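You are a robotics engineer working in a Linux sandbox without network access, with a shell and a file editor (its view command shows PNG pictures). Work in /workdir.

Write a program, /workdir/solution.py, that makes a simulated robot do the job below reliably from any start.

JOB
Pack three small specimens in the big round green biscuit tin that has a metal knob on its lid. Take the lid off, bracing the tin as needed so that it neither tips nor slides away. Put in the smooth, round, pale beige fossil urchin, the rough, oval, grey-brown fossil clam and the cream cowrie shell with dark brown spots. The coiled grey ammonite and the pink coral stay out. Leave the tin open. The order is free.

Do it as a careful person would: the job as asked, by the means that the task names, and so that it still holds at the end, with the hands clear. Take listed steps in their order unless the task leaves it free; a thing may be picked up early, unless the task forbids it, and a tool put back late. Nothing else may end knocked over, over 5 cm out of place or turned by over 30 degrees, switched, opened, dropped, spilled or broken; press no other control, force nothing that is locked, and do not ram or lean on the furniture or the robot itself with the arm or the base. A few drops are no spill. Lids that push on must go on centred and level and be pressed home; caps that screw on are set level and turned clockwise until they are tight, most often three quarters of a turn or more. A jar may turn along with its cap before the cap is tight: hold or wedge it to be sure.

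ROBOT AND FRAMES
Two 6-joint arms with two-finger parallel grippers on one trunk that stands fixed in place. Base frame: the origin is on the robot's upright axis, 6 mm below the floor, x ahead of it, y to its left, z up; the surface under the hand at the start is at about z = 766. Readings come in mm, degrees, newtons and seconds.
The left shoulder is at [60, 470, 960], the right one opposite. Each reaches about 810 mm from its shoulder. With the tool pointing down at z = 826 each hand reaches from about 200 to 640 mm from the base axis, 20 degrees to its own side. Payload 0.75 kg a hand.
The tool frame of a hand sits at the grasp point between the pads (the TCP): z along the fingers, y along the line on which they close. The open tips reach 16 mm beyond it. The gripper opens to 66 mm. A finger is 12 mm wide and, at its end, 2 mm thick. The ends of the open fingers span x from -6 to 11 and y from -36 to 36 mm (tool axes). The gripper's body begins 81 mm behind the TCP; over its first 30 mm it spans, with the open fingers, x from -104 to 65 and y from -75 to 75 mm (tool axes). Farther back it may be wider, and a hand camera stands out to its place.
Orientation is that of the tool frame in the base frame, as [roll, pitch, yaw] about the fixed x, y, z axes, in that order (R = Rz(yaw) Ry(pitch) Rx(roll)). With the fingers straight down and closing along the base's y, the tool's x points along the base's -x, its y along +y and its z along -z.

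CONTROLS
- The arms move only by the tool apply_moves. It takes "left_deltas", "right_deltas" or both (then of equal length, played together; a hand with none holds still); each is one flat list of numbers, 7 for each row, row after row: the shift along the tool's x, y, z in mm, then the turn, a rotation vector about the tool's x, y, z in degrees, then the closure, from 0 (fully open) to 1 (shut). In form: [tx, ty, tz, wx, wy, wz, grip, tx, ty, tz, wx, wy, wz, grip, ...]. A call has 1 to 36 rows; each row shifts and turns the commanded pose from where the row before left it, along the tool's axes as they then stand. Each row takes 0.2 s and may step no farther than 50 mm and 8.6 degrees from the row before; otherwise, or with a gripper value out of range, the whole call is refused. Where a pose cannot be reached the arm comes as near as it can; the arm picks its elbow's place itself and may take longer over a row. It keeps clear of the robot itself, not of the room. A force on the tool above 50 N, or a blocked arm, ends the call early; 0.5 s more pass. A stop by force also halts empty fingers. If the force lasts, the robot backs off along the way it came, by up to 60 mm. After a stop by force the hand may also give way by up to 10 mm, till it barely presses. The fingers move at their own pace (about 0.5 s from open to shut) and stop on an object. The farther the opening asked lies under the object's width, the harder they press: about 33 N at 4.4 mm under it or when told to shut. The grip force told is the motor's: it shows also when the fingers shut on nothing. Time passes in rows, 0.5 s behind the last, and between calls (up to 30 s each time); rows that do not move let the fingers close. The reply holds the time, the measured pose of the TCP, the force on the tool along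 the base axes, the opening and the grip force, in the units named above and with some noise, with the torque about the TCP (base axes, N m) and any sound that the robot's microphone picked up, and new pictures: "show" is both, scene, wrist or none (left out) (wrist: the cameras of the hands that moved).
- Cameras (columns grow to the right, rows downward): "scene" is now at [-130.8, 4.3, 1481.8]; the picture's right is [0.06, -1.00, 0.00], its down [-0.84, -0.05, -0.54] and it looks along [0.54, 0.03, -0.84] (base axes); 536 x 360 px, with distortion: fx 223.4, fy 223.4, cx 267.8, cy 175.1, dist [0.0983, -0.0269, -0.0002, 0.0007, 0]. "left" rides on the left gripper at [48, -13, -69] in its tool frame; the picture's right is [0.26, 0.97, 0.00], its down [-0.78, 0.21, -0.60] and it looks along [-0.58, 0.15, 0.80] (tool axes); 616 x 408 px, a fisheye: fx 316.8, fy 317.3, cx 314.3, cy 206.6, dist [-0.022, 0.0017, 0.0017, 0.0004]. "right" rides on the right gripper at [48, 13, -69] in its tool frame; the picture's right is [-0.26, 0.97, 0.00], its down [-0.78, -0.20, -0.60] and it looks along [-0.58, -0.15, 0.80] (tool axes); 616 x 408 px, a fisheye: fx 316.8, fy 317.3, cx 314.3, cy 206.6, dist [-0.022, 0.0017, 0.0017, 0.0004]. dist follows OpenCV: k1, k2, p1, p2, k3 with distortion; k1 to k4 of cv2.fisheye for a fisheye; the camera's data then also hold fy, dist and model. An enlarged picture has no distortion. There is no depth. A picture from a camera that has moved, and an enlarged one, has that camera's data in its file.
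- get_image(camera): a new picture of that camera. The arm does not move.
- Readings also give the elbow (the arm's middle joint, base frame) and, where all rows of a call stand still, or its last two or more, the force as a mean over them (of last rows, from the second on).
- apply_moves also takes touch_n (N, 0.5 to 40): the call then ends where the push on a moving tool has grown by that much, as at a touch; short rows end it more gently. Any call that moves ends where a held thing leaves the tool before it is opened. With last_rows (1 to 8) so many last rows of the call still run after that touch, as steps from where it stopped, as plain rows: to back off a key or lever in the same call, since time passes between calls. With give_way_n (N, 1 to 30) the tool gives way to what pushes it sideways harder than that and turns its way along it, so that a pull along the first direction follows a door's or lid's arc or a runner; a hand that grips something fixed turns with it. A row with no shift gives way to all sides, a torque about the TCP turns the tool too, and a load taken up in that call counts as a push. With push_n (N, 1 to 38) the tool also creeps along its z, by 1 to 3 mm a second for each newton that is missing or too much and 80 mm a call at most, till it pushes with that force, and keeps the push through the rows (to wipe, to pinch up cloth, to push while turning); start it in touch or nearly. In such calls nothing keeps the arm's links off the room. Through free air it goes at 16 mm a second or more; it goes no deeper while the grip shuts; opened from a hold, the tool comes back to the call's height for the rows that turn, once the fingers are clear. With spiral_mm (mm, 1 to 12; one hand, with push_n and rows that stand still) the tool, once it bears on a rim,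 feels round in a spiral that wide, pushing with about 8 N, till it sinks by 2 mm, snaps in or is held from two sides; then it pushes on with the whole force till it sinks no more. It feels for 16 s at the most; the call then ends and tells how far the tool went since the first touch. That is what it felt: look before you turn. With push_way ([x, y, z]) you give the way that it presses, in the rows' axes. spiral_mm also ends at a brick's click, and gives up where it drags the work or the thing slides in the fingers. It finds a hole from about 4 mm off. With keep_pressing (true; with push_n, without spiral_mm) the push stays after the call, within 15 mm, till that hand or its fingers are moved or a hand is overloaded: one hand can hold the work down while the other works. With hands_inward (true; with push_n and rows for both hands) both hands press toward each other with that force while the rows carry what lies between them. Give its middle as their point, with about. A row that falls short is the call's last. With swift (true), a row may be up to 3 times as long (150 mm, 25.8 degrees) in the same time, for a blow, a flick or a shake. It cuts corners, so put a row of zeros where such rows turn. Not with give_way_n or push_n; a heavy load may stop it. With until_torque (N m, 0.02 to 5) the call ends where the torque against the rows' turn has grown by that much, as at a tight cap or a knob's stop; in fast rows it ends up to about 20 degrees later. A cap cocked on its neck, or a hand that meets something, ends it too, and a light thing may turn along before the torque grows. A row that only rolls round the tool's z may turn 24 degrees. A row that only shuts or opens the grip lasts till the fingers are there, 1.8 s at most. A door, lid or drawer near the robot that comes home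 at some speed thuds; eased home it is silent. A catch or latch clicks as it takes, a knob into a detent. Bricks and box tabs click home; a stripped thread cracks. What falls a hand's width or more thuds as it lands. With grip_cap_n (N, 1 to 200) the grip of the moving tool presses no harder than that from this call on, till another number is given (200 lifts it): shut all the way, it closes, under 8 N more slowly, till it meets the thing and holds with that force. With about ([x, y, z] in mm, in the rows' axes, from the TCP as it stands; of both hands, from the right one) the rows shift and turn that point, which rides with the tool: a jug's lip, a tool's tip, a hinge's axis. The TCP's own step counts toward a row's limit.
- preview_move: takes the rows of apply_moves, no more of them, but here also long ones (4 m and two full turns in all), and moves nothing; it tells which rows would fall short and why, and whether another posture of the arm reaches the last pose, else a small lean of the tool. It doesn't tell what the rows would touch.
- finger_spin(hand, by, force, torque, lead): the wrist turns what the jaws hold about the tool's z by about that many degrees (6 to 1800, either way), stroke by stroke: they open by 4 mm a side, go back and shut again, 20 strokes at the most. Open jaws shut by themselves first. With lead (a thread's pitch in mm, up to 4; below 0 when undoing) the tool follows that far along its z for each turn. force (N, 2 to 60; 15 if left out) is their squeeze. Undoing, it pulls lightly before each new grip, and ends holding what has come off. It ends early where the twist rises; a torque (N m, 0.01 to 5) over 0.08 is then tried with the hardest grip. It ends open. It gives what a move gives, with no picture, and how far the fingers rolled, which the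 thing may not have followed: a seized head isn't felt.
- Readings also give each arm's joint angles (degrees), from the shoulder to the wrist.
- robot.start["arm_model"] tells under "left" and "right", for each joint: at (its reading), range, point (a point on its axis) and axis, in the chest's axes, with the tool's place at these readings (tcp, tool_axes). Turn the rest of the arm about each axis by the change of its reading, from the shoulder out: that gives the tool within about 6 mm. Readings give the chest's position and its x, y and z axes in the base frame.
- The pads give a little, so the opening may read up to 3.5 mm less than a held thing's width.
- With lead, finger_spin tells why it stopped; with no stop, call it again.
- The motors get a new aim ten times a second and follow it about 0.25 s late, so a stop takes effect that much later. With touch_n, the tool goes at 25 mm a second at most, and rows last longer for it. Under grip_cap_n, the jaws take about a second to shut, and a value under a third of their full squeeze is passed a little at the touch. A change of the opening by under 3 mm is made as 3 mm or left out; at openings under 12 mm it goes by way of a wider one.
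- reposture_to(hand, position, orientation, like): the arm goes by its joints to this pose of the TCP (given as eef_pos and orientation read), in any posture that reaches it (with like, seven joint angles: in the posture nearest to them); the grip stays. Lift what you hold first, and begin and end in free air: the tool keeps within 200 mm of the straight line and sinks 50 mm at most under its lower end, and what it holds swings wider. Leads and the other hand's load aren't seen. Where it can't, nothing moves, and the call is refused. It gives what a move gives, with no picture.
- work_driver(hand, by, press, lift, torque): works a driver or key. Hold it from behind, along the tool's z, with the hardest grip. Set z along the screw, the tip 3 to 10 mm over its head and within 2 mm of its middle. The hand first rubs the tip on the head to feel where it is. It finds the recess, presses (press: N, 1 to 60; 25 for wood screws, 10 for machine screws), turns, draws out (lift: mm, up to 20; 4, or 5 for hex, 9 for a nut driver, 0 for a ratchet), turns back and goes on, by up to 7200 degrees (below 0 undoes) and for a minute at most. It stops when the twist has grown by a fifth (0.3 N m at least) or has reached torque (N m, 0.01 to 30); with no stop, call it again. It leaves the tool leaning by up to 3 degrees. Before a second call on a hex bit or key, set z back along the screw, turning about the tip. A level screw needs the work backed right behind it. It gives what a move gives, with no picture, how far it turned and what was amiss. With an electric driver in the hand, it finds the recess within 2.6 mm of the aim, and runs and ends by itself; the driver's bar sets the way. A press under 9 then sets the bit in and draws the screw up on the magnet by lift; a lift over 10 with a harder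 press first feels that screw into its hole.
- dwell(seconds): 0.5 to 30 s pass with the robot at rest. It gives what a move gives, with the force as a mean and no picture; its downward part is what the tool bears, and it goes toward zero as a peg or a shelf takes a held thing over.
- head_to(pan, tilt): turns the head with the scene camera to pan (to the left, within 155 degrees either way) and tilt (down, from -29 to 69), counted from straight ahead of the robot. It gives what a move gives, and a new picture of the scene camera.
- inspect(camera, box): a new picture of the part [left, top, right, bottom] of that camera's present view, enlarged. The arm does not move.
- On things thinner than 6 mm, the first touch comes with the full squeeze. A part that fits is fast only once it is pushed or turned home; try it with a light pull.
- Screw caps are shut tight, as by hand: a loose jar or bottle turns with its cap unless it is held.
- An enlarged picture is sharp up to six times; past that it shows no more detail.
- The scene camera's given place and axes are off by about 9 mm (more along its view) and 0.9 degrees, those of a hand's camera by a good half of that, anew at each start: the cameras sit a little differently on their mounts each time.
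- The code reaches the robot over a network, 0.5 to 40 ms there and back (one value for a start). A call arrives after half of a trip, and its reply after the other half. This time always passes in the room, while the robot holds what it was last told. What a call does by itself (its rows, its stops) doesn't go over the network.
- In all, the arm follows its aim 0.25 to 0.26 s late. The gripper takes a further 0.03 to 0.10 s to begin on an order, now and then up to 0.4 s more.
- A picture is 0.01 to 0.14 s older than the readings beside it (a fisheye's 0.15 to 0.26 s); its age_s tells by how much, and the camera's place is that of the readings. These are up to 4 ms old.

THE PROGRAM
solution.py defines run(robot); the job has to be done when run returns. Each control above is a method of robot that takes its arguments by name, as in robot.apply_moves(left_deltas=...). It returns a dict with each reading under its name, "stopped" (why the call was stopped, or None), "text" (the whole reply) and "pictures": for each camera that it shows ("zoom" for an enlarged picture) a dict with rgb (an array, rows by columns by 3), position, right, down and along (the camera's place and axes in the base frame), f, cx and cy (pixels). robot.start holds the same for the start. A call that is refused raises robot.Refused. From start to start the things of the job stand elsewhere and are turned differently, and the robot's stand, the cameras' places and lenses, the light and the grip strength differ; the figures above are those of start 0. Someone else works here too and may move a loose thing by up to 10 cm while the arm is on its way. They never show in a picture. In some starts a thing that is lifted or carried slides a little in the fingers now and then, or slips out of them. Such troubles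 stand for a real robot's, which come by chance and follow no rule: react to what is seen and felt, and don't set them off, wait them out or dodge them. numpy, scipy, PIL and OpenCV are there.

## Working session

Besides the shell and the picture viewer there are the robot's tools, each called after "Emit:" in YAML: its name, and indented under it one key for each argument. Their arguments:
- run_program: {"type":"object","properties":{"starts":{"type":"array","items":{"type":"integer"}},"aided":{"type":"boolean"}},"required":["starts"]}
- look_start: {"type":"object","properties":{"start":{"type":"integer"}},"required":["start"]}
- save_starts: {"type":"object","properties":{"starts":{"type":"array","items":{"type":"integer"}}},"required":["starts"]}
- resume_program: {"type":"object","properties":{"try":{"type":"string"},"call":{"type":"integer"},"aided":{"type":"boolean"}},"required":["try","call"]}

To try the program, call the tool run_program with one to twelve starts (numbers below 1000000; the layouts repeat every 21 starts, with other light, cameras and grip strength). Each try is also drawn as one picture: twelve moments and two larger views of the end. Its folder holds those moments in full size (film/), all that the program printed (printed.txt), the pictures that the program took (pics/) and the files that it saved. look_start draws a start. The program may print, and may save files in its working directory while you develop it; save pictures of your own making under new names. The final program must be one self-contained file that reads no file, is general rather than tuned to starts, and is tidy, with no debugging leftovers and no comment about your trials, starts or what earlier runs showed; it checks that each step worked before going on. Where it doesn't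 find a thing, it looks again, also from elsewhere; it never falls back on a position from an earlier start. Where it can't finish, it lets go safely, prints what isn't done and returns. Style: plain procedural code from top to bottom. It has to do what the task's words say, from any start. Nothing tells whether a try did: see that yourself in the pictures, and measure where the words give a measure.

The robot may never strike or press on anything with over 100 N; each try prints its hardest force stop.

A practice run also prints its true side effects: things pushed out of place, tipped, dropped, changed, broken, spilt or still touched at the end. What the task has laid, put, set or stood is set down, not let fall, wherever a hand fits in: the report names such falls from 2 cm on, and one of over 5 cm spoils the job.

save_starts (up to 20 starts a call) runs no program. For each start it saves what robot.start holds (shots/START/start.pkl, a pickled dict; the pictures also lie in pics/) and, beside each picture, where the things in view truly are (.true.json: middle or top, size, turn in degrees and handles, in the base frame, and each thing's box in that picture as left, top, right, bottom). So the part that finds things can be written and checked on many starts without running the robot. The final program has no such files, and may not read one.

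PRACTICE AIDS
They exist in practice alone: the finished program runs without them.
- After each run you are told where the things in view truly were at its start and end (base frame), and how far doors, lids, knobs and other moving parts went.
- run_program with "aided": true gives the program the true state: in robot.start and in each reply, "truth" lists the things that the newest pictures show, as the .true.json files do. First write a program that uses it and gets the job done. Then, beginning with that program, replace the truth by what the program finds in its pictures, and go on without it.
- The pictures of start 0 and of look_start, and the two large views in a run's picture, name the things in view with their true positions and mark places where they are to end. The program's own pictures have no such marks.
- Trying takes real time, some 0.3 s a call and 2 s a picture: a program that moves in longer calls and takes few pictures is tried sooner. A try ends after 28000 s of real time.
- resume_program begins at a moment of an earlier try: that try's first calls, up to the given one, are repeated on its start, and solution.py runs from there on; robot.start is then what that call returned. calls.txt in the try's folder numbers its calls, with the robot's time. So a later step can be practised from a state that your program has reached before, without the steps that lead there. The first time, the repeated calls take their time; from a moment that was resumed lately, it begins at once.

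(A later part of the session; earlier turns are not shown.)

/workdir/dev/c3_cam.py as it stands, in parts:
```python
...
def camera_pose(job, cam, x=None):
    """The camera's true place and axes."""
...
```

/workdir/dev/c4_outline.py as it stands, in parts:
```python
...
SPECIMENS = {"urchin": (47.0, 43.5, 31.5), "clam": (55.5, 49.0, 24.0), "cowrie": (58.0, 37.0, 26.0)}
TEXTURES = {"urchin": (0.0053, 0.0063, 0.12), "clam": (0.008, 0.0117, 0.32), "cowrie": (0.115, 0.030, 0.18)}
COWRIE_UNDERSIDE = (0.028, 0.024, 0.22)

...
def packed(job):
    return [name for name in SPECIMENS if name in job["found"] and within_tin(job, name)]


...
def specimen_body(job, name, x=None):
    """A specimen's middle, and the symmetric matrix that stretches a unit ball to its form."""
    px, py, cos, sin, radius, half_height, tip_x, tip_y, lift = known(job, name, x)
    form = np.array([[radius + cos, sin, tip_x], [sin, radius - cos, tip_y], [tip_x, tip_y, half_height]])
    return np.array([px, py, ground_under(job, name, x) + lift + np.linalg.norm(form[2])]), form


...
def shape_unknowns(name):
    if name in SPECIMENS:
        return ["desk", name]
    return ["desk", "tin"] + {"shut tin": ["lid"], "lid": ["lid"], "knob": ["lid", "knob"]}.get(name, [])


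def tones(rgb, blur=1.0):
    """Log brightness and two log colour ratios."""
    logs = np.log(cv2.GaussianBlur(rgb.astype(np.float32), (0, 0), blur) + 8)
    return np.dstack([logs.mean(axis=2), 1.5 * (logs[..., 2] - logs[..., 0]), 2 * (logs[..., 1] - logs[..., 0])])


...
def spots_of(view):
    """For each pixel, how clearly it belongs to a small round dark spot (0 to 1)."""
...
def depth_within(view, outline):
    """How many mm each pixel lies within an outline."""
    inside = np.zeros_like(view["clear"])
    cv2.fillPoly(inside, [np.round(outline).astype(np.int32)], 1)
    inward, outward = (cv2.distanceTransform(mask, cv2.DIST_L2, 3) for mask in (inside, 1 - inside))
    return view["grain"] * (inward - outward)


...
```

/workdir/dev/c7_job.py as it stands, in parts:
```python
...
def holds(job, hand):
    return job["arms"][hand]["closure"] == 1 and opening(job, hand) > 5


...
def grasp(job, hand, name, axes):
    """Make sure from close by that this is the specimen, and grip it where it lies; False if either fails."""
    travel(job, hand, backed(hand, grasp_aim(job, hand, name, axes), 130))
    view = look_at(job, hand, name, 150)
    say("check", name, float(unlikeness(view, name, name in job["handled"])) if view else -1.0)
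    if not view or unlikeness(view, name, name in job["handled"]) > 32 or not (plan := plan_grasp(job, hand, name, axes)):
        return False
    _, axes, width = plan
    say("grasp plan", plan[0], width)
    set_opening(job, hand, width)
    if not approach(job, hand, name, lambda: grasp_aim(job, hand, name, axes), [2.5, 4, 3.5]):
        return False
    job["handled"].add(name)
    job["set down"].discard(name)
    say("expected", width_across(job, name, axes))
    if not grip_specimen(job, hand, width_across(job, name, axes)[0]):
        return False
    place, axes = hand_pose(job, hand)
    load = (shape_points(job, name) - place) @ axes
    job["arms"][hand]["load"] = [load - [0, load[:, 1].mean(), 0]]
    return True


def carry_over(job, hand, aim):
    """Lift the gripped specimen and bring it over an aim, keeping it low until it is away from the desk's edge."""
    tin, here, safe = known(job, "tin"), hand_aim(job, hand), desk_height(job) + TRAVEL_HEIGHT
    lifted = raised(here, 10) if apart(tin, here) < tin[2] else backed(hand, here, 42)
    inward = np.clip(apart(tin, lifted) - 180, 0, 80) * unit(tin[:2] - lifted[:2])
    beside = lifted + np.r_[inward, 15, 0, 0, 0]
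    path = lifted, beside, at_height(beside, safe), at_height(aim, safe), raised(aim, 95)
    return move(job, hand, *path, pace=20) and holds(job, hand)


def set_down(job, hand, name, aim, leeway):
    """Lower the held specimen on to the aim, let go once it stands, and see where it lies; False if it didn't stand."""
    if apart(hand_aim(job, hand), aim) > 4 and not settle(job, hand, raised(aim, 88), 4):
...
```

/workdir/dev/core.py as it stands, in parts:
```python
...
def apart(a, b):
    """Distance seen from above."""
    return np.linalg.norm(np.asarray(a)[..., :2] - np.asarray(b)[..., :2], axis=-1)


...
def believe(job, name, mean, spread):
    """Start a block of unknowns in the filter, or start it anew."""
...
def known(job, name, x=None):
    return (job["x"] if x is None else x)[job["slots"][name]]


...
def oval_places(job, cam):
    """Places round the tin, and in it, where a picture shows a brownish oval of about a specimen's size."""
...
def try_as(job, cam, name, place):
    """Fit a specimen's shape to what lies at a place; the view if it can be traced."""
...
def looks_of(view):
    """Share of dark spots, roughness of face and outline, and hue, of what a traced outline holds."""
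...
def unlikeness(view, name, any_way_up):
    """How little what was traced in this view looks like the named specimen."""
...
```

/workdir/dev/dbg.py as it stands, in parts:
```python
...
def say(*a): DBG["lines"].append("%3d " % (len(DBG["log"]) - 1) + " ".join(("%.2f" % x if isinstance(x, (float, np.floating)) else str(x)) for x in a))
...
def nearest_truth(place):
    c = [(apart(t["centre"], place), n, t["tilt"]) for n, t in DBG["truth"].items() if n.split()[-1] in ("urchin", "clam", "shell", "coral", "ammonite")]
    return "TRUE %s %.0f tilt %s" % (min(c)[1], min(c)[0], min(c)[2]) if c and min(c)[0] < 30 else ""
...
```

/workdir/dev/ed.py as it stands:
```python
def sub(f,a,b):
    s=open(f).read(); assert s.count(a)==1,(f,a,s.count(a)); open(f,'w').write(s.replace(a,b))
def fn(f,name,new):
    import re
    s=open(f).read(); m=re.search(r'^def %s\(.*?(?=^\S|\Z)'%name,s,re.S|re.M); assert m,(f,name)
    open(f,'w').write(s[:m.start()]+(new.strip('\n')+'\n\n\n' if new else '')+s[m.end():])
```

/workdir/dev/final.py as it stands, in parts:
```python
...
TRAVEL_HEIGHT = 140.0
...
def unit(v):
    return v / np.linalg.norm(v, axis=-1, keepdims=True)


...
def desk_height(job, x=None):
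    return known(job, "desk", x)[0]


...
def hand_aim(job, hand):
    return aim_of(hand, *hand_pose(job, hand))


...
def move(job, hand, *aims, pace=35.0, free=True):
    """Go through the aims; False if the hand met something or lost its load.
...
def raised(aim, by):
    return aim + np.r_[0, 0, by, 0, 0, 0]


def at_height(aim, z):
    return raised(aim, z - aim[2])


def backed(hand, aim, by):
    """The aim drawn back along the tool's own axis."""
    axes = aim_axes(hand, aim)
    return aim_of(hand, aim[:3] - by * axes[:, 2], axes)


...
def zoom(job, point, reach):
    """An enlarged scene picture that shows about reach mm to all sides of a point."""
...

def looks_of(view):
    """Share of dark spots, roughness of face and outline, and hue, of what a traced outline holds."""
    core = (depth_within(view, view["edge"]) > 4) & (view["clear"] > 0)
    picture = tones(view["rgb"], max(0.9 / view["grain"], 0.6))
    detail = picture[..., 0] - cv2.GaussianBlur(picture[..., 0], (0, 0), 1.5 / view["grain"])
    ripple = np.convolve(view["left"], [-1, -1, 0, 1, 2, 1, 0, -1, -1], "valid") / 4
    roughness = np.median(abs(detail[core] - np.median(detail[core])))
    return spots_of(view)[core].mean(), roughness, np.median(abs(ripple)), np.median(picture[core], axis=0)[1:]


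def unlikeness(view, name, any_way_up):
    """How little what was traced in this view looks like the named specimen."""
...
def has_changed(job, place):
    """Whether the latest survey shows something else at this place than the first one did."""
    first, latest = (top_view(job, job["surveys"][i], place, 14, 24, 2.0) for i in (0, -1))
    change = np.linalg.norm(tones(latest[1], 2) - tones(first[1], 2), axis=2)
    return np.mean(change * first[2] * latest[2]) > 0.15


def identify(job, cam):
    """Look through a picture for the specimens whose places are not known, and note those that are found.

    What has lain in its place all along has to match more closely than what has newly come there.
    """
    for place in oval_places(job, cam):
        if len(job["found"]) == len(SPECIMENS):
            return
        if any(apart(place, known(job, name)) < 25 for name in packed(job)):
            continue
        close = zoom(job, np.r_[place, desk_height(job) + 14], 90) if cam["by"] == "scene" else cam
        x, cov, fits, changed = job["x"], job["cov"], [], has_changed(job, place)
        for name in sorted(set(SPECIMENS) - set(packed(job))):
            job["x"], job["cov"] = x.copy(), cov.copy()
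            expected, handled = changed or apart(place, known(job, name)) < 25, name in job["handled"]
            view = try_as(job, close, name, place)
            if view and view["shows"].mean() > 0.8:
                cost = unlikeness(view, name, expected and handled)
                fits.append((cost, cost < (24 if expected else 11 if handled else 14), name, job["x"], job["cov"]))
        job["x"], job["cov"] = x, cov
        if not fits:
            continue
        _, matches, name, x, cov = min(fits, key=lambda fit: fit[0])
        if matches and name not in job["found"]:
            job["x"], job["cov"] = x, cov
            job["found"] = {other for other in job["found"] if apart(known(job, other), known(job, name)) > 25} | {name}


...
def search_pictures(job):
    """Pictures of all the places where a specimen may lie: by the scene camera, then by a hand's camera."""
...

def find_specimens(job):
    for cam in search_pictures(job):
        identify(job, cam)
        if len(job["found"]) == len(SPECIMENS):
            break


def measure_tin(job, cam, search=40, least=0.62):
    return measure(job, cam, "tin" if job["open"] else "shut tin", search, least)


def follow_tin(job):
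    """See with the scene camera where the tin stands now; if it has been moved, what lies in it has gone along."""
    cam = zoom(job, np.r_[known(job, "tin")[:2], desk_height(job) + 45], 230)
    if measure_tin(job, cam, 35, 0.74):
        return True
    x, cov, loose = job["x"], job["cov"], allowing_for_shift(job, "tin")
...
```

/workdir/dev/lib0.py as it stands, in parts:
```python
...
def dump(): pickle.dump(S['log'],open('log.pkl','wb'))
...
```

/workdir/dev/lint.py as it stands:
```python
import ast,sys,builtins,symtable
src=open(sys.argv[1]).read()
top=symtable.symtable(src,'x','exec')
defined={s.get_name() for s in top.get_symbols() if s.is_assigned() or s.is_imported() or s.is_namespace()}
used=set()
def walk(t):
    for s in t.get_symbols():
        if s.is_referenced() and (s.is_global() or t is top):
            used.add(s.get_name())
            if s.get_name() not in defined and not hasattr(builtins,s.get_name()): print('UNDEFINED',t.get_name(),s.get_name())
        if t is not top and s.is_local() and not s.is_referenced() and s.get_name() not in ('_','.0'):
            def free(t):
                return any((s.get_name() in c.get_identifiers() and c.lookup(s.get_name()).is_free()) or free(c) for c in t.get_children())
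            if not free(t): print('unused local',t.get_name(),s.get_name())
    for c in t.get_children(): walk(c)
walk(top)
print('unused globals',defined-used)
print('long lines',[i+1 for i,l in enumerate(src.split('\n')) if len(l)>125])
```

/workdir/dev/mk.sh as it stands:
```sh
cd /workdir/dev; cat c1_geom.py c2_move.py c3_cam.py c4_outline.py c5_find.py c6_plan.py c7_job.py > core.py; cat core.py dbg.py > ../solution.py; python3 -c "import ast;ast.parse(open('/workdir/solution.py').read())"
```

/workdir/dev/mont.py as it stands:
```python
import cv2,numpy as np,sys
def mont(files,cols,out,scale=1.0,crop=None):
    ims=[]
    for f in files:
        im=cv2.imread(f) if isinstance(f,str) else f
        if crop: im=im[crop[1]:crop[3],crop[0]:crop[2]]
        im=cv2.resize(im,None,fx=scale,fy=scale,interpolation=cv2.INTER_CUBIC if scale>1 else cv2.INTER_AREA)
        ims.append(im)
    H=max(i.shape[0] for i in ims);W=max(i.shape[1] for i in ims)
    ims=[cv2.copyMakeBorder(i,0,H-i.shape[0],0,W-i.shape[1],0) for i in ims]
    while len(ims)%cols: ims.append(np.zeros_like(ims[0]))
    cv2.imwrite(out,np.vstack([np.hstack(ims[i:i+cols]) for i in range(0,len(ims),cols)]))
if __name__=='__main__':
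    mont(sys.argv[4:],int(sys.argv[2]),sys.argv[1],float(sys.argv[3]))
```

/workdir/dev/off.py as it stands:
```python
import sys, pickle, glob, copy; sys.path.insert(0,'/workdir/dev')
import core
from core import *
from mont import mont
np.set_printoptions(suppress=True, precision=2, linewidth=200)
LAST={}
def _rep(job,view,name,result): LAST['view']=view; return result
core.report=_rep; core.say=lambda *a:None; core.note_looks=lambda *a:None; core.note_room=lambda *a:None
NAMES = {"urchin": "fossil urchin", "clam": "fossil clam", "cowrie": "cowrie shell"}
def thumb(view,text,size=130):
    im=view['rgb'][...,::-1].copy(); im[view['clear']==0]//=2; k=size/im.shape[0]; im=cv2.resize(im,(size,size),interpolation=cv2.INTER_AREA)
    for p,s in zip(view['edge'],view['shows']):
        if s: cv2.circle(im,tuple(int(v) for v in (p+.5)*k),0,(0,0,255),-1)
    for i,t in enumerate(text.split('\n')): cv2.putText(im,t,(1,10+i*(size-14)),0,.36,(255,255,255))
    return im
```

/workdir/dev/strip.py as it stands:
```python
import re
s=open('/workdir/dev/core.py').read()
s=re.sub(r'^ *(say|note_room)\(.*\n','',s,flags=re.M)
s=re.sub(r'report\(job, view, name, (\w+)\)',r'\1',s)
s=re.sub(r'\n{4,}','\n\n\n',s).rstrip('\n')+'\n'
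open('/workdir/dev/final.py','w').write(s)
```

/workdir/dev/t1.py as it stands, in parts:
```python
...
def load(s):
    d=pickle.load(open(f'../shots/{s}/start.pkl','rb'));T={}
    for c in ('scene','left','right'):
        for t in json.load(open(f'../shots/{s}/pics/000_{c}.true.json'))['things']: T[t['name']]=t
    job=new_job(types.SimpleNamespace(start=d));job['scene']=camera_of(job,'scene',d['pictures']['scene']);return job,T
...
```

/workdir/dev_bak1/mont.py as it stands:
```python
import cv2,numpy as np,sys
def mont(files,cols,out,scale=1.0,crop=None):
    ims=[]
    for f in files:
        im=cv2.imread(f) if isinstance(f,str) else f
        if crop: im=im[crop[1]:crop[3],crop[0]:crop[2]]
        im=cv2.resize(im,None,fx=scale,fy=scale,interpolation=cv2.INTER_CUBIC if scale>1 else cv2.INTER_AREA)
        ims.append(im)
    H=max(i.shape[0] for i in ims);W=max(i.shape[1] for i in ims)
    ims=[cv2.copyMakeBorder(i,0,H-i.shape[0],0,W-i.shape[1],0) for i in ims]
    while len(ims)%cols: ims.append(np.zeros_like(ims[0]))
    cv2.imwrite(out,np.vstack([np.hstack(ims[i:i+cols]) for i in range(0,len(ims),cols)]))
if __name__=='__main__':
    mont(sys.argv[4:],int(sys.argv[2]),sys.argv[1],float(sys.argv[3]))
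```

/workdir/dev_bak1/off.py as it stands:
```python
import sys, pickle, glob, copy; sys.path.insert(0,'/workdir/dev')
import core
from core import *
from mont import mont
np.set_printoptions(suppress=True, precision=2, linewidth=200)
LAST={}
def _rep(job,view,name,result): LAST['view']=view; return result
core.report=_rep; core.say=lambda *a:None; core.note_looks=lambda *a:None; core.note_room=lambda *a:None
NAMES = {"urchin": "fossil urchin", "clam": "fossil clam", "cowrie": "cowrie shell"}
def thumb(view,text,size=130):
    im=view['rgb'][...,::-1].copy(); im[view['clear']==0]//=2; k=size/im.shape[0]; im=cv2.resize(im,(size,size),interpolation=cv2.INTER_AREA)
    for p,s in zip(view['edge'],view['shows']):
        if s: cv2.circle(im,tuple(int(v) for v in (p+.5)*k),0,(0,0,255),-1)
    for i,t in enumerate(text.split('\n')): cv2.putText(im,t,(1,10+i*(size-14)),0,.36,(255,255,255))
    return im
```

```bash
cd /workdir/dev; cat t8.py t9.py pic.py; grep -E 'mount|looks.*TRUE (fossil|cow)' ../runs/021_start51/dbg.txt | awk '$1<45' | cut -c1-150; nproc; du -sh ../runs; df -h . | tail -1
```

```text
from off import *
from multiprocessing import Pool
def work(d):
    out=[]
    for r in pickle.load(open(d+'/meas.pkl','rb')):
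        if r['name'] not in SPECIMENS or r['search'] not in (14,45) or not r['ok']: continue
        job=copy.deepcopy(r['job']); job.setdefault('handled',set())
        broad=job['cov'][job['slots'][r['name']][6],job['slots'][r['name']][6]]>0
        v=measure(job,r['cam'],r['name'],r['search'],**r['kw'])
        if not v or v['shows'].mean()<.8: continue
        p=known(job,r['name'])
        c=min((apart(t['centre'],p),n,t['tilt']) for n,t in r['truth'].items() if n.split()[-1] in ("urchin", "clam", "shell", "coral", "ammonite"))
        dist=np.linalg.norm(camera_pose(job,r['cam'])[0]-specimen_body(job,r['name'])[0])
        v=dict(v,by=r['cam']['by'],cam=None,name=r['name'],true=c[1] if c[0]<22 else '',tilt=c[2],run=d.split('/')[-1].replace('start',''),call=r['call'],broad=broad,dist=dist,search=r['search'])
        out.append(v)
    return out
if __name__=='__main__':
    for pre in sys.argv[1:]:
        with Pool(4) as P: V=sum(P.map(work,sorted(glob.glob('/workdir/runs/%s*'%pre))),[])
        pickle.dump(V,open('/tmp/v_%s.pkl'%pre,'wb')); print(len(V))
from off import *
V=pickle.load(open('/tmp/v_015.pkl','rb'))
def marks(view):
    core=(depth_within(view,view['edge'])>4)&(view['clear']>0)
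    light=tones(view['rgb'],max(.9/view['grain'],.6))[...,0]
    k=int(6/view['grain'])*2+1
    bh=cv2.morphologyEx(light*(depth_within(view,view['edge'])>0),cv2.MORPH_BLACKHAT,cv2.getStructuringElement(cv2.MORPH_ELLIPSE,(k,k)))
    return np.percentile(bh[core],[50,90])
import collections
G=collections.defaultdict(list)
for v in V:
    s,r,rip,(b,g)=looks_of(v)
    true=NAMES[v['name']]==v['true']
    key=(v['name'],('under' if v['tilt']>90 else 'top') if true else 'F '+v['true'])
    G[key].append([s,r,rip,g,b-g,v['score'],np.mean(abs(v['left'])),v['cost'],*marks(v),unlikeness(v,v['name'])])
np.set_printoptions(precision=3)
print('spots rough ripple green bl-gr score left cost bh50 bh90 total')
for k in sorted(G):
    print(k,len(G[k]))
    for p in (0,50,100): print('   ',np.percentile(G[k],p,axis=0))
import pickle,sys,cv2,glob
sys.path.insert(0,'/workdir/dev')
from mont import mont
d=sorted(glob.glob('/workdir/runs/*_start'+sys.argv[1]))[-1]
L=pickle.load(open(d+'/log.pkl','rb'))
def im(i):
    a=cv2.resize(cv2.imdecode(list(L[i][2]['pictures'].values())[0]['rgb'],1)[...,::-1],(616,408)).copy(); cv2.putText(a,str(i),(5,20),0,.6,(255,255,255)); return a
ims=[im(int(i)) for i in sys.argv[2:]]
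mont(ims,min(3,len(ims)) if len(ims)!=4 else 2,'/tmp/a.png',1)
  3 mount 1.68 [-4.   2.   1.2]
  6 mount 1.27 [-9.2 -2.5  6.5]
 13   looks [402.4  83. ] clam False [('clam', 19), ('cowrie', 146), ('urchin', 48)] False TRUE fossil clam 17 tilt 0
 17   looks [553.6 264.8] cowrie False [('clam', 155), ('cowrie', 32), ('urchin', 192)] False TRUE cowrie shell 10 tilt 0
 26   looks [556.1 262.2] cowrie False [('clam', 118), ('cowrie', 21), ('urchin', 169)] False TRUE cowrie shell 9 tilt 0
 32   looks [403.9  75.9] clam False [('clam', 14), ('cowrie', 190), ('urchin', 24)] False TRUE fossil clam 15 tilt 0
 32   looks [ 519.1 -116.7] urchin False [('clam', 28), ('cowrie', 220), ('urchin', 21)] False TRUE fossil urchin 20 tilt 0
 32   looks [569.5 264.9] cowrie False [('clam', 75), ('cowrie', 33), ('urchin', 145)] False TRUE cowrie shell 22 tilt 0
 32   looks [544.3 250.5] cowrie False [('clam', 89), ('cowrie', 40), ('urchin', 137)] False TRUE cowrie shell 7 tilt 0
 38   looks [ 511.3 -115.4] urchin True [('clam', 25), ('cowrie', 205), ('urchin', 12)] False TRUE fossil urchin 12 tilt 0
 42   looks [556.3 256.9] cowrie False [('clam', 117), ('cowrie', 19), ('urchin', 172)] False TRUE cowrie shell 7 tilt 0
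2
8.6G	../runs
/dev/vda        252G   11G   71G  13% /
```

```bash
cd /workdir/dev; python3 pic.py 51 13 17 26 32; cat off.py; time python3 t8.py 016 017 018 019 021
```

```text
import sys, pickle, glob, copy; sys.path.insert(0,'/workdir/dev')
import core
from core import *
from mont import mont
np.set_printoptions(suppress=True, precision=2, linewidth=200)
LAST={}
def _rep(job,view,name,result): LAST['view']=view; return result
core.report=_rep; core.say=lambda *a:None; core.note_looks=lambda *a:None; core.note_room=lambda *a:None
NAMES = {"urchin": "fossil urchin", "clam": "fossil clam", "cowrie": "cowrie shell"}
def thumb(view,text,size=130):
    im=view['rgb'][...,::-1].copy(); im[view['clear']==0]//=2; k=size/im.shape[0]; im=cv2.resize(im,(size,size),interpolation=cv2.INTER_AREA)
    for p,s in zip(view['edge'],view['shows']):
        if s: cv2.circle(im,tuple(int(v) for v in (p+.5)*k),0,(0,0,255),-1)
    for i,t in enumerate(text.split('\n')): cv2.putText(im,t,(1,10+i*(size-14)),0,.36,(255,255,255))
    return im
94
31
179
190
665
real	0m50.000s
user	1m0.927s
sys	0m2.787s
```

View /tmp/a.png

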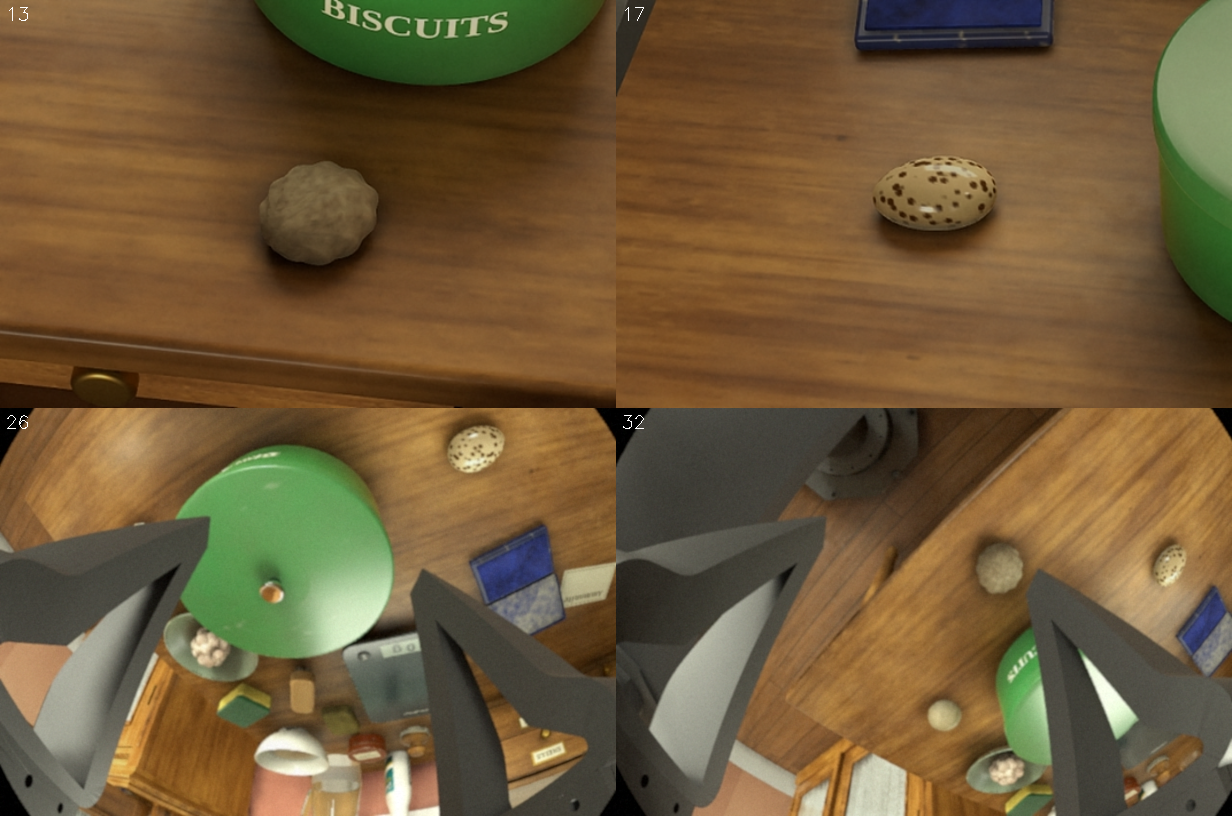

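```bash
cd /workdir/dev; cat > t9.py <<'E'
from off import *
import collections
V=sum((pickle.load(open('/tmp/v_%s.pkl'%p,'rb')) for p in sys.argv[1:]),[])
R=[]
for v in V:
    s,r,rip,(b,g)=looks_of(v)
    d=depth_within(v,v['edge']); T=tones(v['rgb'],1); ringm=(d<-8)&(v['clear']>0)
    gl,gb,gg=np.median(T[ringm],axis=0); l=np.median(T[(d>4)&(v['clear']>0)][:,0])
    R.append(dict(name=v['name'],true=NAMES[v['name']]==v['true'],what=v['true'],tilt=v['tilt'],run=v['run'],by=v['by'],call=v['call'],s=s,r=r,rip=rip,b=b,g=g,gb=gb,gg=gg,l=l,gl=gl,score=v['score'],left=np.mean(abs(v['left'])),cost=v['cost'],dist=v['dist'],broad=v['broad'],grain=v['grain'],search=v['search'],u=unlikeness(v,v['name'],False)))
pickle.dump(R,open('/tmp/R.pkl','wb'))
E
python3 t9.py 016 017 018 019 021; cat > t11.py <<'E'
import pickle,numpy as np,collections
np.set_printoptions(precision=2,suppress=True,linewidth=200)
R=pickle.load(open('/tmp/R.pkl','rb'))
for n in ('urchin','clam','cowrie'):
  for sc in (True,False):
    T=[r for r in R if r['name']==n and r['true'] and (r['by']=='scene')==sc and r['gg']<-.2 and r['tilt']<20]
    A=np.array([[r['g'],r['b']-r['g'],r['gg'],r['gb']-r['gg'],r['g']-r['gg'],r['b']-r['g']-r['gb']+r['gg'],r['b'],r['b']-r['gb'],r['l']-r['gl'],np.log(r['s']+.005),np.log(r['r']),np.log(r['rip']),r['score'],r['left'],r['cost'],r['u']] for r in T])
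    print(n,'scene' if sc else 'hand',len(T),'g b-g gg gb-gg dg d(b-g) b db dl | s r rip score left cost u')
    print(' mean',A.mean(0));print(' std ',A.std(0));print(' min ',A.min(0));print(' max ',A.max(0))
print([(r['name'],r['by'][0],round(float(r['g']),2),round(float(r['b']-r['g']),2),round(float(r['gb']-r['gg']),2)) for r in R if r['run']=='021_51' and r['true']][:8])
E
python3 t11.py
```

```text
urchin scene 34 g b-g gg gb-gg dg d(b-g) b db dl | s r rip score left cost u
 mean [-0.24 -0.28 -0.6  -0.36  0.36  0.08 -0.52  0.44  0.35 -5.25 -5.01 -2.29  0.83  0.33  1.66  5.37]
 std  [0.1  0.08 0.12 0.14 0.1  0.11 0.1  0.17 0.11 0.05 0.08 0.21 0.04 0.1  0.95 4.12]
 min  [-0.41 -0.55 -0.79 -0.71 -0.09 -0.12 -0.82 -0.21  0.19 -5.3  -5.24 -2.71  0.74  0.16  0.32  1.5 ]
 max  [-0.03 -0.14 -0.24 -0.04  0.53  0.34 -0.34  0.71  0.67 -5.07 -4.85 -1.87  0.91  0.68  4.57 24.28]
urchin hand 43 g b-g gg gb-gg dg d(b-g) b db dl | s r rip score left cost u
 mean [-0.21 -0.28 -0.67 -0.52  0.46  0.24 -0.49  0.7   0.47 -5.28 -5.25 -2.14  0.87  0.34  3.72  9.3 ]
 std  [0.09 0.12 0.1  0.18 0.07 0.12 0.11 0.14 0.11 0.03 0.17 0.31 0.04 0.17 2.18 4.74]
 min  [-0.43 -0.46 -0.87 -0.82  0.31 -0.12 -0.65  0.27  0.17 -5.3  -5.82 -3.08  0.77  0.14  0.52  3.08]
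 max  [-0.   -0.01 -0.36 -0.24  0.66  0.49 -0.24  0.93  0.77 -5.18 -4.94 -1.39  0.91  0.93  7.32 21.92]
clam scene 41 g b-g gg gb-gg dg d(b-g) b db dl | s r rip score left cost u
 mean [-0.26 -0.29 -0.58 -0.3   0.32  0.01 -0.55  0.34  0.12 -4.73 -4.37 -1.06  0.81  0.4   1.17  6.61]
 std  [0.1  0.1  0.12 0.14 0.06 0.06 0.14 0.1  0.11 0.19 0.17 0.22 0.04 0.05 0.42 4.73]
 min  [-0.41 -0.51 -0.77 -0.61  0.16 -0.11 -0.9   0.15 -0.13 -5.18 -4.56 -1.69  0.75  0.32  0.58  2.2 ]
 max  [-0.07 -0.14 -0.33 -0.11  0.43  0.16 -0.38  0.5   0.33 -4.27 -3.75 -0.72  0.89  0.55  2.56 19.05]
clam hand 45 g b-g gg gb-gg dg d(b-g) b db dl | s r rip score left cost u
 mean [-0.21 -0.32 -0.65 -0.55  0.44  0.23 -0.53  0.67  0.29 -4.8  -4.55 -1.18  0.86  0.34  2.09  9.19]
 std  [0.08 0.11 0.1  0.2  0.07 0.13 0.11 0.14 0.09 0.31 0.24 0.17 0.03 0.12 2.33 5.37]
 min  [-0.43 -0.49 -0.84 -0.88  0.31 -0.05 -0.7   0.38  0.08 -5.3  -4.97 -1.53  0.76  0.25  0.38  1.59]
 max  [-0.04  0.01 -0.39 -0.23  0.63  0.51 -0.26  1.    0.48 -4.19 -3.93 -0.81  0.92  0.89 14.28 22.17]
cowrie scene 40 g b-g gg gb-gg dg d(b-g) b db dl | s r rip score left cost u
 mean [-0.33 -0.29 -0.5  -0.3   0.17  0.01 -0.62  0.18  0.2  -2.14 -3.47 -1.84  0.86  0.56  2.17  9.18]
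 std  [0.1  0.14 0.12 0.13 0.07 0.1  0.15 0.15 0.12 0.1  0.13 0.26 0.02 0.15 1.05 9.45]
 min  [-0.5  -0.6  -0.69 -0.52 -0.05 -0.16 -0.98 -0.13 -0.12 -2.42 -3.87 -2.61  0.78  0.32  0.86  1.44]
 max  [-0.13 -0.09 -0.26 -0.1   0.35  0.24 -0.45  0.57  0.45 -1.95 -3.22 -1.36  0.9   1.11  4.27 35.08]
cowrie hand 61 g b-g gg gb-gg dg d(b-g) b db dl | s r rip score left cost u
 mean [-0.22 -0.31 -0.58 -0.53  0.36  0.22 -0.53  0.59  0.42 -2.34 -3.83 -1.58  0.86  0.64  2.85 12.88]
 std  [ 0.09  0.14  0.11  0.17  0.1   0.14  0.16  0.21  0.15  0.22  0.21  0.25  0.05  0.18  2.26 10.01]
 min  [-0.39 -0.5  -0.83 -0.79  0.13 -0.03 -0.73  0.1   0.   -2.97 -4.3  -2.18  0.71  0.39  0.75  2.72]
 max  [ 0.01  0.   -0.33 -0.12  0.59  0.5  -0.13  0.98  0.71 -2.1  -3.46 -0.96  0.92  1.31 11.54 39.56]
[('clam', 's', -0.39, -0.51, -0.61), ('cowrie', 's', -0.38, -0.6, -0.48), ('cowrie', 'l', -0.23, -0.46, -0.7), ('clam', 'l', -0.23, -0.42, -0.66), ('urchin', 'l', -0.15, -0.45, -0.74), ('cowrie', 'l', -0.25, -0.48, -0.53), ('cowrie', 'l', -0.25, -0.48, -0.53), ('urchin', 'l', -0.14, -0.44, -0.73)]
```

```bash
cd /workdir/dev; python3 t8.py 011 012 013 014 015 020 2>&1 | tail -7; ls /tmp/v_*
```

```text
                             ~~~~~^^^^^^^^^^^^^^^^^^^^^^^^^^^^^^^^^^^^^^^^^^^^^^^^^
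    return self._map_async(func, iterable, mapstar, chunksize).get()
           ~~~~~~~~~~~~~~~~~~~~~~~~~~~~~~~~~~~~~~~~~~~~~~~~~~~~~~~^^
    raise self._value
IndexError: index 6 is out of bounds for axis 0 with size 6
/tmp/v_015.pkl
/tmp/v_016.pkl
/tmp/v_017.pkl
/tmp/v_018.pkl
/tmp/v_019.pkl
/tmp/v_021.pkl
```

```bash
cd /workdir/dev; cat > t12.py <<'E'
from off import *
from multiprocessing import Pool
import re,os
cv2.setNumThreads(1)
def work(d):
    f='/tmp/ds/%s.pkl'%d.split('/')[-1]
    if os.path.exists(f): return
    out=[];M=pickle.load(open(d+'/meas.pkl','rb'));todo=[];seen=set();high=0
    for r in M:
        if r['name']=='desk': continue
        job=r['job']
        if r['name'] in SPECIMENS and r['search'] in (14,45):
            p=known(job,r['name'])[:2];k=(r['call'],tuple((p/10).round()))
            if k not in seen and len(todo)<60: seen.add(k);todo.append((r,p))
        elif r['cam']['by']!='scene' and r['name'] in('shut tin',) and high<1 and (r['call'],) not in seen:
            high+=1;seen.add((r['call'],));todo+=[(r,p) for p in oval_places(job,r['cam'])]
    for r,p in todo:
        for name in SPECIMENS:
            job=copy.deepcopy(r['job']);job['handled']=set();job['found']=set()
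            for n in SPECIMENS: del job['slots'][n];believe(job,n,np.zeros(9),[])
            v=try_as(job,r['cam'],name,p)
            if not v or v['shows'].mean()<.8: continue
            q=known(job,name)
            c=min((apart(t['centre'],q),n,t['tilt']) for n,t in r['truth'].items() if n.split()[-1] in ("urchin", "clam", "shell", "coral", "ammonite"))
            dist=np.linalg.norm(camera_pose(job,r['cam'])[0]-specimen_body(job,name)[0])
            out.append(dict(v,by=r['cam']['by'],cam=None,name=name,true=c[1] if c[0]<26 else '',tilt=c[2],run=d.split('/')[-1].replace('start',''),call=r['call'],dist=dist,search=r['search'],place=q[:2],tin=known(job,'tin'),key=(d,r['call'],tuple(p))))
    pickle.dump(out,open(f,'wb'))
if __name__=='__main__':
    os.makedirs('/tmp/ds',exist_ok=True)
    D={}
    for d in sorted(glob.glob('/workdir/runs/0*')):
        if d.split('/')[-1]>='011' and os.path.exists(d+'/meas.pkl'): D.setdefault(d.split('start')[1],d)
    with Pool(2) as P: P.map(work,list(D.values()),1)
    print(len(D))
E
export OMP_NUM_THREADS=1; time python3 t12.py
```

```text
49
real	2m20.976s
user	4m31.883s
sys	0m3.023s
```

```bash
cd /workdir/dev; cat > t13.py <<'E'
from off import *
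V=sum((pickle.load(open(f,'rb')) for f in sorted(glob.glob('/tmp/ds/*'))),[])
R=[]
for v in V:
    s,r,rip,(b,g)=looks_of(v)
    d=depth_within(v,v['edge']); T=tones(v['rgb'],max(2/v['grain'],1)); ringm=(d<-6)&(d>-18)&(v['clear']>0); core=(d>4)&(v['clear']>0)
    G=np.median(T[ringm],axis=0); C=np.median(T[core],axis=0)
    cvar=np.mean(np.linalg.norm(T[core][:,1:]-C[1:],axis=1)); gvar=np.median(np.linalg.norm(T[ringm][:,1:]-G[1:],axis=1))
    R.append(dict(name=v['name'],true=NAMES[v['name']]==v['true'],what=v['true'],tilt=v['tilt'],run=v['run'],by=v['by'],call=v['call'],key=v['key'],intin=apart(v['place'],v['tin'])<97,place=v['place'],
      f=dict(s=np.log(s+.005),r=np.log(r+1e-4),rip=np.log(rip+1e-4),g=g,bg=b-g,dg=C[2]-G[2],db=C[1]-G[1],dl=C[0]-G[0],gg=G[2],cvar=np.log(cvar),gvar=np.log(gvar),score=v['score'],left=np.log(np.mean(abs(v['left']))),cost=v['cost']),dist=v['dist'],grain=v['grain'],search=v['search'],u=unlikeness(v,v['name'],False),th=thumb(v,'',100)))
pickle.dump(R,open('/tmp/R.pkl','wb'))
K=list(R[0]['f']);print('     ',*['%5s'%k for k in K])
for n in SPECIMENS:
    for lab,T in (('T',[r for r in R if r['name']==n and r['true'] and not r['intin'] and r['tilt']<20]),('F',[r for r in R if r['name']==n and r['what'] not in NAMES.values() and r['u']<60])):
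        A=np.array([list(r['f'].values()) for r in T]);print(n,lab,len(T))
        for p in ((1,16,50,84,99) if lab=='T' else (5,50,95)): print('  %2d'%p,np.percentile(A,p,axis=0))
E
python3 t13.py
```

```text
          s     r   rip     g    bg    dg    db    dl    gg  cvar  gvar score  left  cost
urchin T 135
   1 [-5.3  -5.61 -2.78 -0.41 -0.45  0.23  0.13  0.18 -0.87 -3.9  -3.36  0.74 -1.8   0.32]
  16 [-5.3  -5.28 -2.45 -0.32 -0.34  0.33  0.37  0.3  -0.76 -3.43 -2.86  0.79 -1.5   0.64]
  50 [-5.29 -5.11 -2.21 -0.21 -0.28  0.42  0.58  0.43 -0.65 -3.23 -2.3   0.85 -1.16  1.41]
  84 [-5.25 -4.98 -1.98 -0.11 -0.16  0.51  0.76  0.58 -0.5  -2.76 -1.85  0.89 -0.9   2.56]
  99 [-5.06 -4.88 -1.39  0.01 -0.03  0.64  0.96  0.74 -0.36 -1.7  -1.18  0.91 -0.2   4.35]
urchin F 80
   5 [-5.3  -5.92 -1.46 -0.71 -0.53 -0.31 -0.27 -0.11 -0.77 -3.59 -2.71  0.63 -0.57  1.11]
  50 [-5.1  -4.69 -0.87 -0.24 -0.25 -0.   -0.04  0.24 -0.48 -2.66 -1.62  0.68  0.06  2.09]
  95 [-4.23 -4.16 -0.43  0.07  0.01  0.63  0.94  0.61  0.08 -1.42 -0.51  0.81  0.5   4.76]
clam T 147
   1 [-5.29 -4.91 -1.56 -0.41 -0.48  0.16  0.15 -0.06 -0.85 -3.98 -3.34  0.73 -1.42  0.31]
  16 [-5.03 -4.65 -1.32 -0.32 -0.37  0.29  0.26  0.13 -0.75 -3.75 -2.99  0.78 -1.25  0.7 ]
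  50 [-4.74 -4.45 -1.11 -0.23 -0.27  0.41  0.56  0.33 -0.64 -3.52 -2.65  0.85 -1.05  1.12]
  84 [-4.5  -4.29 -0.91 -0.13 -0.16  0.5   0.78  0.42 -0.48 -3.11 -2.06  0.88 -0.84  1.53]
  99 [-4.19 -3.87 -0.67 -0.02 -0.05  0.61  1.01  0.51 -0.35 -2.61 -1.43  0.91 -0.6   2.99]
clam F 195
   5 [-5.3  -5.55 -1.6  -0.7  -0.53 -0.34 -0.25 -0.48 -0.74 -3.99 -2.94  0.63 -0.51  1.15]
  50 [-4.57 -4.52 -0.84 -0.22 -0.15 -0.01 -0.01  0.28 -0.27 -2.82 -1.75  0.7   0.17  2.14]
  95 [-3.5  -3.87 -0.37  0.07  0.04  0.52  0.91  0.71  0.1  -1.58 -0.58  0.81  0.72  6.  ]
cowrie T 155
   1 [-2.58 -4.29 -2.27 -0.48 -0.49  0.02 -0.14 -0.15 -0.83 -2.88 -3.26  0.78 -1.14  0.7 ]
  16 [-2.33 -3.92 -1.93 -0.36 -0.33  0.17  0.17  0.19 -0.71 -2.52 -2.82  0.84 -0.86  0.98]
  50 [-2.2  -3.64 -1.65 -0.23 -0.24  0.36  0.54  0.38 -0.61 -2.25 -2.49  0.87 -0.67  1.48]
  84 [-2.1  -3.47 -1.35 -0.11 -0.15  0.49  0.76  0.54 -0.42 -1.89 -2.02  0.89 -0.39  2.38]
  99 [-1.95 -3.24 -0.98 -0.01 -0.07  0.62  1.    0.64 -0.27 -1.24 -1.39  0.91 -0.13  4.11]
cowrie F 44
   5 [-3.69 -4.55 -1.62 -0.47 -0.39 -0.72 -0.24 -0.35 -0.72 -3.87 -4.02  0.66 -0.49  1.22]
  50 [-3.15 -3.85 -0.88 -0.22 -0.22 -0.23 -0.1   0.36 -0.05 -2.85 -2.41  0.73 -0.04  2.22]
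  95 [-2.6  -3.49 -0.58  0.1  -0.02  0.49  0.82  0.64  0.83 -0.41 -1.04  0.88  0.43  3.41]
```

```bash
cd /workdir/dev; cat > t14.py <<'E'
from off import *
R=pickle.load(open('/tmp/R.pkl','rb'))
M={'urchin':([-5.28,-5.13,-2.2],-1.1),'clam':([-4.76,-4.46,-1.11],-1.0),'cowrie':([-2.22,-3.68,-1.65],-.6)}
def u(r):
    f=r['f'];m,l=M[r['name']]
    t=(np.array([f['s'],f['r'],f['rip']])-m)/[.27,.25,.28]
    return np.sum(np.r_[t,(f['g']+.23)/.14,(f['bg']+.26)/.14,max(.22-f['dg'],0)/.08,max(.82-f['score'],0)/.05,max(f['left']-l,0)/.33]**2)+f['cost']
for r in R: r['n']=u(r)
for k in ('u','n'):
  for n in SPECIMENS:
    T=[r[k] for r in R if r['name']==n and r['true'] and not r['intin'] and r['tilt']<20]
    F=[r[k] for r in R if r['name']==n and r['what'] not in NAMES.values()]
    X=[r[k] for r in R if r['name']==n and r['what'] in NAMES.values() and not r['true']]
    print(k,n,'T',np.percentile(T,[50,90]).round(0),np.sort(T)[-6:].round(0),'F',np.sort(F)[:8].round(0),'X',np.sort(X)[:5].round(0))
B=sorted([r for r in R if r['what'] not in NAMES.values()],key=lambda r:r['n'])[:20]+sorted([r for r in R if r['true'] and not r['intin'] and r['tilt']<20],key=lambda r:-r['n'])[:10]
ims=[]
for r in B:
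    im=r['th'].copy();cv2.putText(im,'%s %.0f %s'%(r['name'],r['n'],r['by'][0]),(1,10),0,.36,(255,255,255));cv2.putText(im,'%s %d'%(r['run'],r['call']),(1,96),0,.36,(255,255,255));ims.append(im)
mont(ims,10,'/tmp/a.png',1)
E
python3 t14.py
```

```text
u urchin T [ 5. 10.] [13. 14. 17. 18. 19. 21.] F [ 6. 24. 32. 33. 33. 34. 35. 36.] X [ 9. 10. 12. 12. 13.]
u clam T [ 5. 12.] [16. 18. 18. 19. 20. 21.] F [11. 13. 14. 14. 17. 19. 19. 19.] X [14. 15. 15. 16. 17.]
u cowrie T [ 6. 13.] [20. 20. 21. 26. 32. 33.] F [ 9. 16. 29. 30. 30. 30. 31. 32.] X [85. 87. 90. 91. 91.]
n urchin T [ 4. 10.] [12. 12. 15. 16. 21. 25.] F [ 8. 24. 39. 40. 42. 46. 47. 52.] X [12. 13. 14. 15. 16.]
n clam T [4. 9.] [10. 11. 11. 11. 11. 22.] F [16. 18. 18. 18. 21. 24. 28. 29.] X [15. 18. 19. 19. 19.]
n cowrie T [ 5. 11.] [15. 15. 15. 19. 21. 26.] F [ 5.  8. 25. 25. 26. 27. 28. 29.] X [62. 70. 73. 74. 75.]
```

View /tmp/a.png

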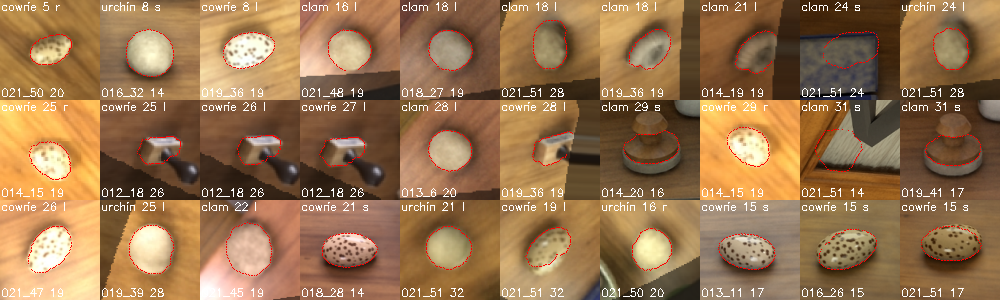

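```bash
cd /workdir/dev; cat >> t14.py <<'E'
print('close',np.sort([r['n'] for r in R if r['true'] and r['search']==45 and not r['intin'] and r['tilt']<20])[-8:])
for w in set(r['what'] for r in R)-set(NAMES.values())-{''}:
    print(w,[(r['name'],r['by'][0],int(r['dist']),int(r['n'])) for r in sorted([r for r in R if r['what']==w],key=lambda r:r['n'])[:8]])
print('tin/tilted',[(r['name'][:2],int(r['tilt']),int(r['intin']),round(float(r['f']['dg']),2),int(r['n'])) for r in R if r['true'] and (r['intin'] or r['tilt']>=20)])
E
python3 t14.py | tail -4
python3 - <<'E'
from ed import *
sub('c4_outline.py','''TEXTURES = {"urchin": (0.0053, 0.0063, 0.12), "clam": (0.008, 0.0117, 0.32), "cowrie": (0.115, 0.030, 0.18)}
''','''TEXTURES = {"urchin": (0.0051, 0.0059, 0.11), "clam": (0.0086, 0.0116, 0.33), "cowrie": (0.109, 0.025, 0.19)}
OUTLINE_MISFITS = {"urchin": 0.35, "clam": 0.38, "cowrie": 0.58}
''')
fn('c5_find.py','looks_of','''
def looks_of(view):
    """Texture (share of dark spots, roughness of face and of outline) and hue of what was traced, and the hue round it."""
    depth, clear = depth_within(view, view["edge"]), view["clear"] > 0
    core, ground = clear & (depth > 4), clear & (abs(depth + 12) < 6)
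    picture = tones(view["rgb"], max(0.9 / view["grain"], 0.6))
    detail = picture[..., 0] - cv2.GaussianBlur(picture[..., 0], (0, 0), 1.5 / view["grain"])
    ripple = np.convolve(view["left"], [-1, -1, 0, 1, 2, 1, 0, -1, -1], "valid") / 4
    texture = [spots_of(view)[core].mean(), np.median(abs(detail[core] - np.median(detail[core]))), np.median(abs(ripple))]
    return np.add(texture, [0.005, 1e-4, 1e-4]), np.median(picture[core], axis=0)[1:], np.median(picture[ground], axis=0)[1:]
''')
fn('c5_find.py','unlikeness','''
def unlikeness(view, name, tumbled):
    """How little what was traced looks like the named specimen; one that may have tumbled can lie any way, on anything."""
    seen, (blueness, greenness), (_, ground_greenness) = looks_of(view)
    texture = np.log(seen / TEXTURES[name]) / [0.27, 0.25, 0.28]
    if name == "cowrie" and tumbled:
        texture = min(texture, np.log(seen / COWRIE_UNDERSIDE) / [0.55, 0.4, 0.3], key=np.linalg.norm)
    hue = [(greenness + 0.23) / 0.14, (blueness - greenness + 0.26) / 0.14]
    woodiness = 0 if tumbled else (0.22 + ground_greenness - greenness) / 0.08
    misfit = [(0.82 - view["score"]) / 0.05, np.log(np.mean(abs(view["left"])) / OUTLINE_MISFITS[name]) / 0.33]
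    return np.sum(np.r_[texture, hue, np.maximum([woodiness, *misfit], 0)] ** 2) + view["cost"]
''')
fn('c5_find.py','identify','''
def candidates(job, cam):
    """The ovals in a picture: how far each is from passing for a specimen (it does under 1), for which, where, and in what.

    What has lain in its place all along has to match more closely than what has newly come there.
    """
    for place in oval_places(job, cam):
        if any(apart(place, known(job, name)) < 25 for name in packed(job)):
            continue
        close = zoom(job, np.r_[place, desk_height(job) + 14], 90) if cam["by"] == "scene" else cam
        changed, fits = has_changed(job, place), []
        for name in sorted(set(SPECIMENS) - set(packed(job))):
            expected, handled = changed or apart(place, known(job, name)) < 25, name in job["handled"]
            view = try_as(dict(job, x=job["x"].copy(), cov=job["cov"].copy()), close, name, place)
            if view and view["shows"].mean() > 0.8:
                fits.append((unlikeness(view, name, expected and handled) / (26 if expected else 11 if handled else 15), name))
        say("  looks", place, [(f[1], round(float(f[0]), 2)) for f in fits], changed, nearest_truth(place))
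        if fits:
            yield *min(fits), place, close


def adopt(job, name, place, cam):
    """Take what a picture shows at this place for the named specimen, and for no other."""
    if name not in job["found"] and try_as(job, cam, name, place):
        job["found"] = {other for other in job["found"] if apart(known(job, other), known(job, name)) > 25} | {name}
''')
fn('c5_find.py','find_specimens','''
def find_specimens(job):
    """Search until all specimens are found; an untouched one that nothing matches well is taken to be the best match."""
    doubtful = []
    for cam in search_pictures(job):
        for mismatch, *match in candidates(job, cam):
            if mismatch < 1:
                adopt(job, *match)
            elif mismatch < 1.7 and match[0] not in job["handled"]:
                doubtful.append((mismatch, *match))
            if len(job["found"]) == len(SPECIMENS):
                return
    for _, name, place, cam in sorted(doubtful, key=lambda candidate: candidate[0]):
        if all(apart(place, known(job, other)) > 40 for other in job["found"]):
            adopt(job, name, place, cam)
''')
E
bash mk.sh; python3 strip.py; python3 lint.py final.py | grep -v 'unused local'
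```

```text
n cowrie T [ 5. 11.] [15. 15. 15. 19. 21. 26.] F [ 5.  8. 25. 25. 26. 27. 28. 29.] X [62. 70. 73. 74. 75.]
close [10.   10.4  10.58 10.67 11.02 11.39 12.07 13.7 ]
pink coral [('clam', 's', 1298, 51), ('clam', 's', 1096, 52), ('clam', 's', 1088, 54), ('clam', 's', 1073, 59), ('clam', 's', 1068, 59), ('clam', 'l', 477, 60), ('clam', 'l', 473, 61), ('clam', 'l', 472, 61)]
tin/tilted [('ur', 55, 0, 0.27, 18), ('ur', 55, 0, 0.43, 49), ('ur', 102, 1, -0.18, 36), ('co', 173, 1, -0.13, 58), ('co', 173, 1, -0.07, 38), ('co', 0, 1, -0.34, 62), ('co', 0, 1, -0.19, 33), ('cl', 0, 1, -0.16, 31), ('co', 0, 1, -0.2, 34), ('cl', 0, 1, -0.08, 24), ('cl', 0, 1, -0.17, 32), ('cl', 0, 1, -0.08, 25), ('cl', 0, 1, -0.17, 32), ('cl', 0, 1, -0.08, 24), ('cl', 0, 1, -0.17, 33), ('cl', 0, 1, -0.08, 25), ('cl', 0, 1, -0.17, 33), ('cl', 0, 1, -0.08, 25), ('cl', 0, 1, -0.17, 33), ('cl', 0, 1, -0.08, 24), ('cl', 0, 1, -0.17, 34), ('ur', 69, 0, 0.33, 7), ('ur', 69, 0, 0.37, 3), ('co', 167, 0, 0.19, 11), ('co', 167, 0, 0.19, 10), ('cl', 0, 1, -0.04, 28), ('co', 167, 0, 0.67, 30), ('co', 0, 1, -0.26, 43), ('cl', 174, 0, 0.4, 5), ('cl', 174, 0, 0.6, 5), ('cl', 174, 0, 0.67, 4), ('cl', 164, 0, 0.68, 5), ('cl', 84, 0, 0.44, 6), ('cl', 84, 0, 0.62, 36), ('cl', 84, 0, 0.44, 7), ('cl', 174, 0, 0.31, 3), ('cl', 174, 0, 0.49, 15), ('ur', 0, 1, -0.09, 30)]
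unused globals {'run'}
long lines [867]
```

```bash
cd /workdir/dev; python3 - <<'E'
from ed import *
sub('c5_find.py','''    return np.add(texture, [0.005, 1e-4, 1e-4]), np.median(picture[core], axis=0)[1:], np.median(picture[ground], axis=0)[1:]
''','''    return np.add(texture, [0.005, 1e-4, 1e-4]), *(np.median(picture[part], axis=0)[1:] for part in (core, ground))
''')
sub('c7_job.py','''name in job["handled"]) > 32''','''name in job["handled"]) > 30''')
fn('c7_job.py','carry_over','''
def carry_over(job, hand, aim):
    """Lift the gripped specimen and, if it has come along, bring it over an aim, low while near the desk's edge."""
    tin, here, safe = known(job, "tin"), hand_aim(job, hand), desk_height(job) + TRAVEL_HEIGHT
    lifted = raised(here, 10) if apart(tin, here) < tin[2] else backed(hand, here, 42)
    if not move(job, hand, lifted, pace=12) or not holds(job, hand):
        return False
    inward = np.clip(apart(tin, lifted) - 180, 0, 80) * unit(tin[:2] - lifted[:2])
    beside = lifted + np.r_[inward, 15, 0, 0, 0]
    path = beside, at_height(beside, safe), at_height(aim, safe), raised(aim, 95)
    return move(job, hand, *path, pace=20) and holds(job, hand)
''')
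E
bash mk.sh; python3 strip.py; python3 lint.py final.py | grep -v 'unused local'; rm -rf ../runs/00*/meas.pkl ../runs/00*/log.pkl
```

```text
unused globals {'run'}
long lines [867]
```

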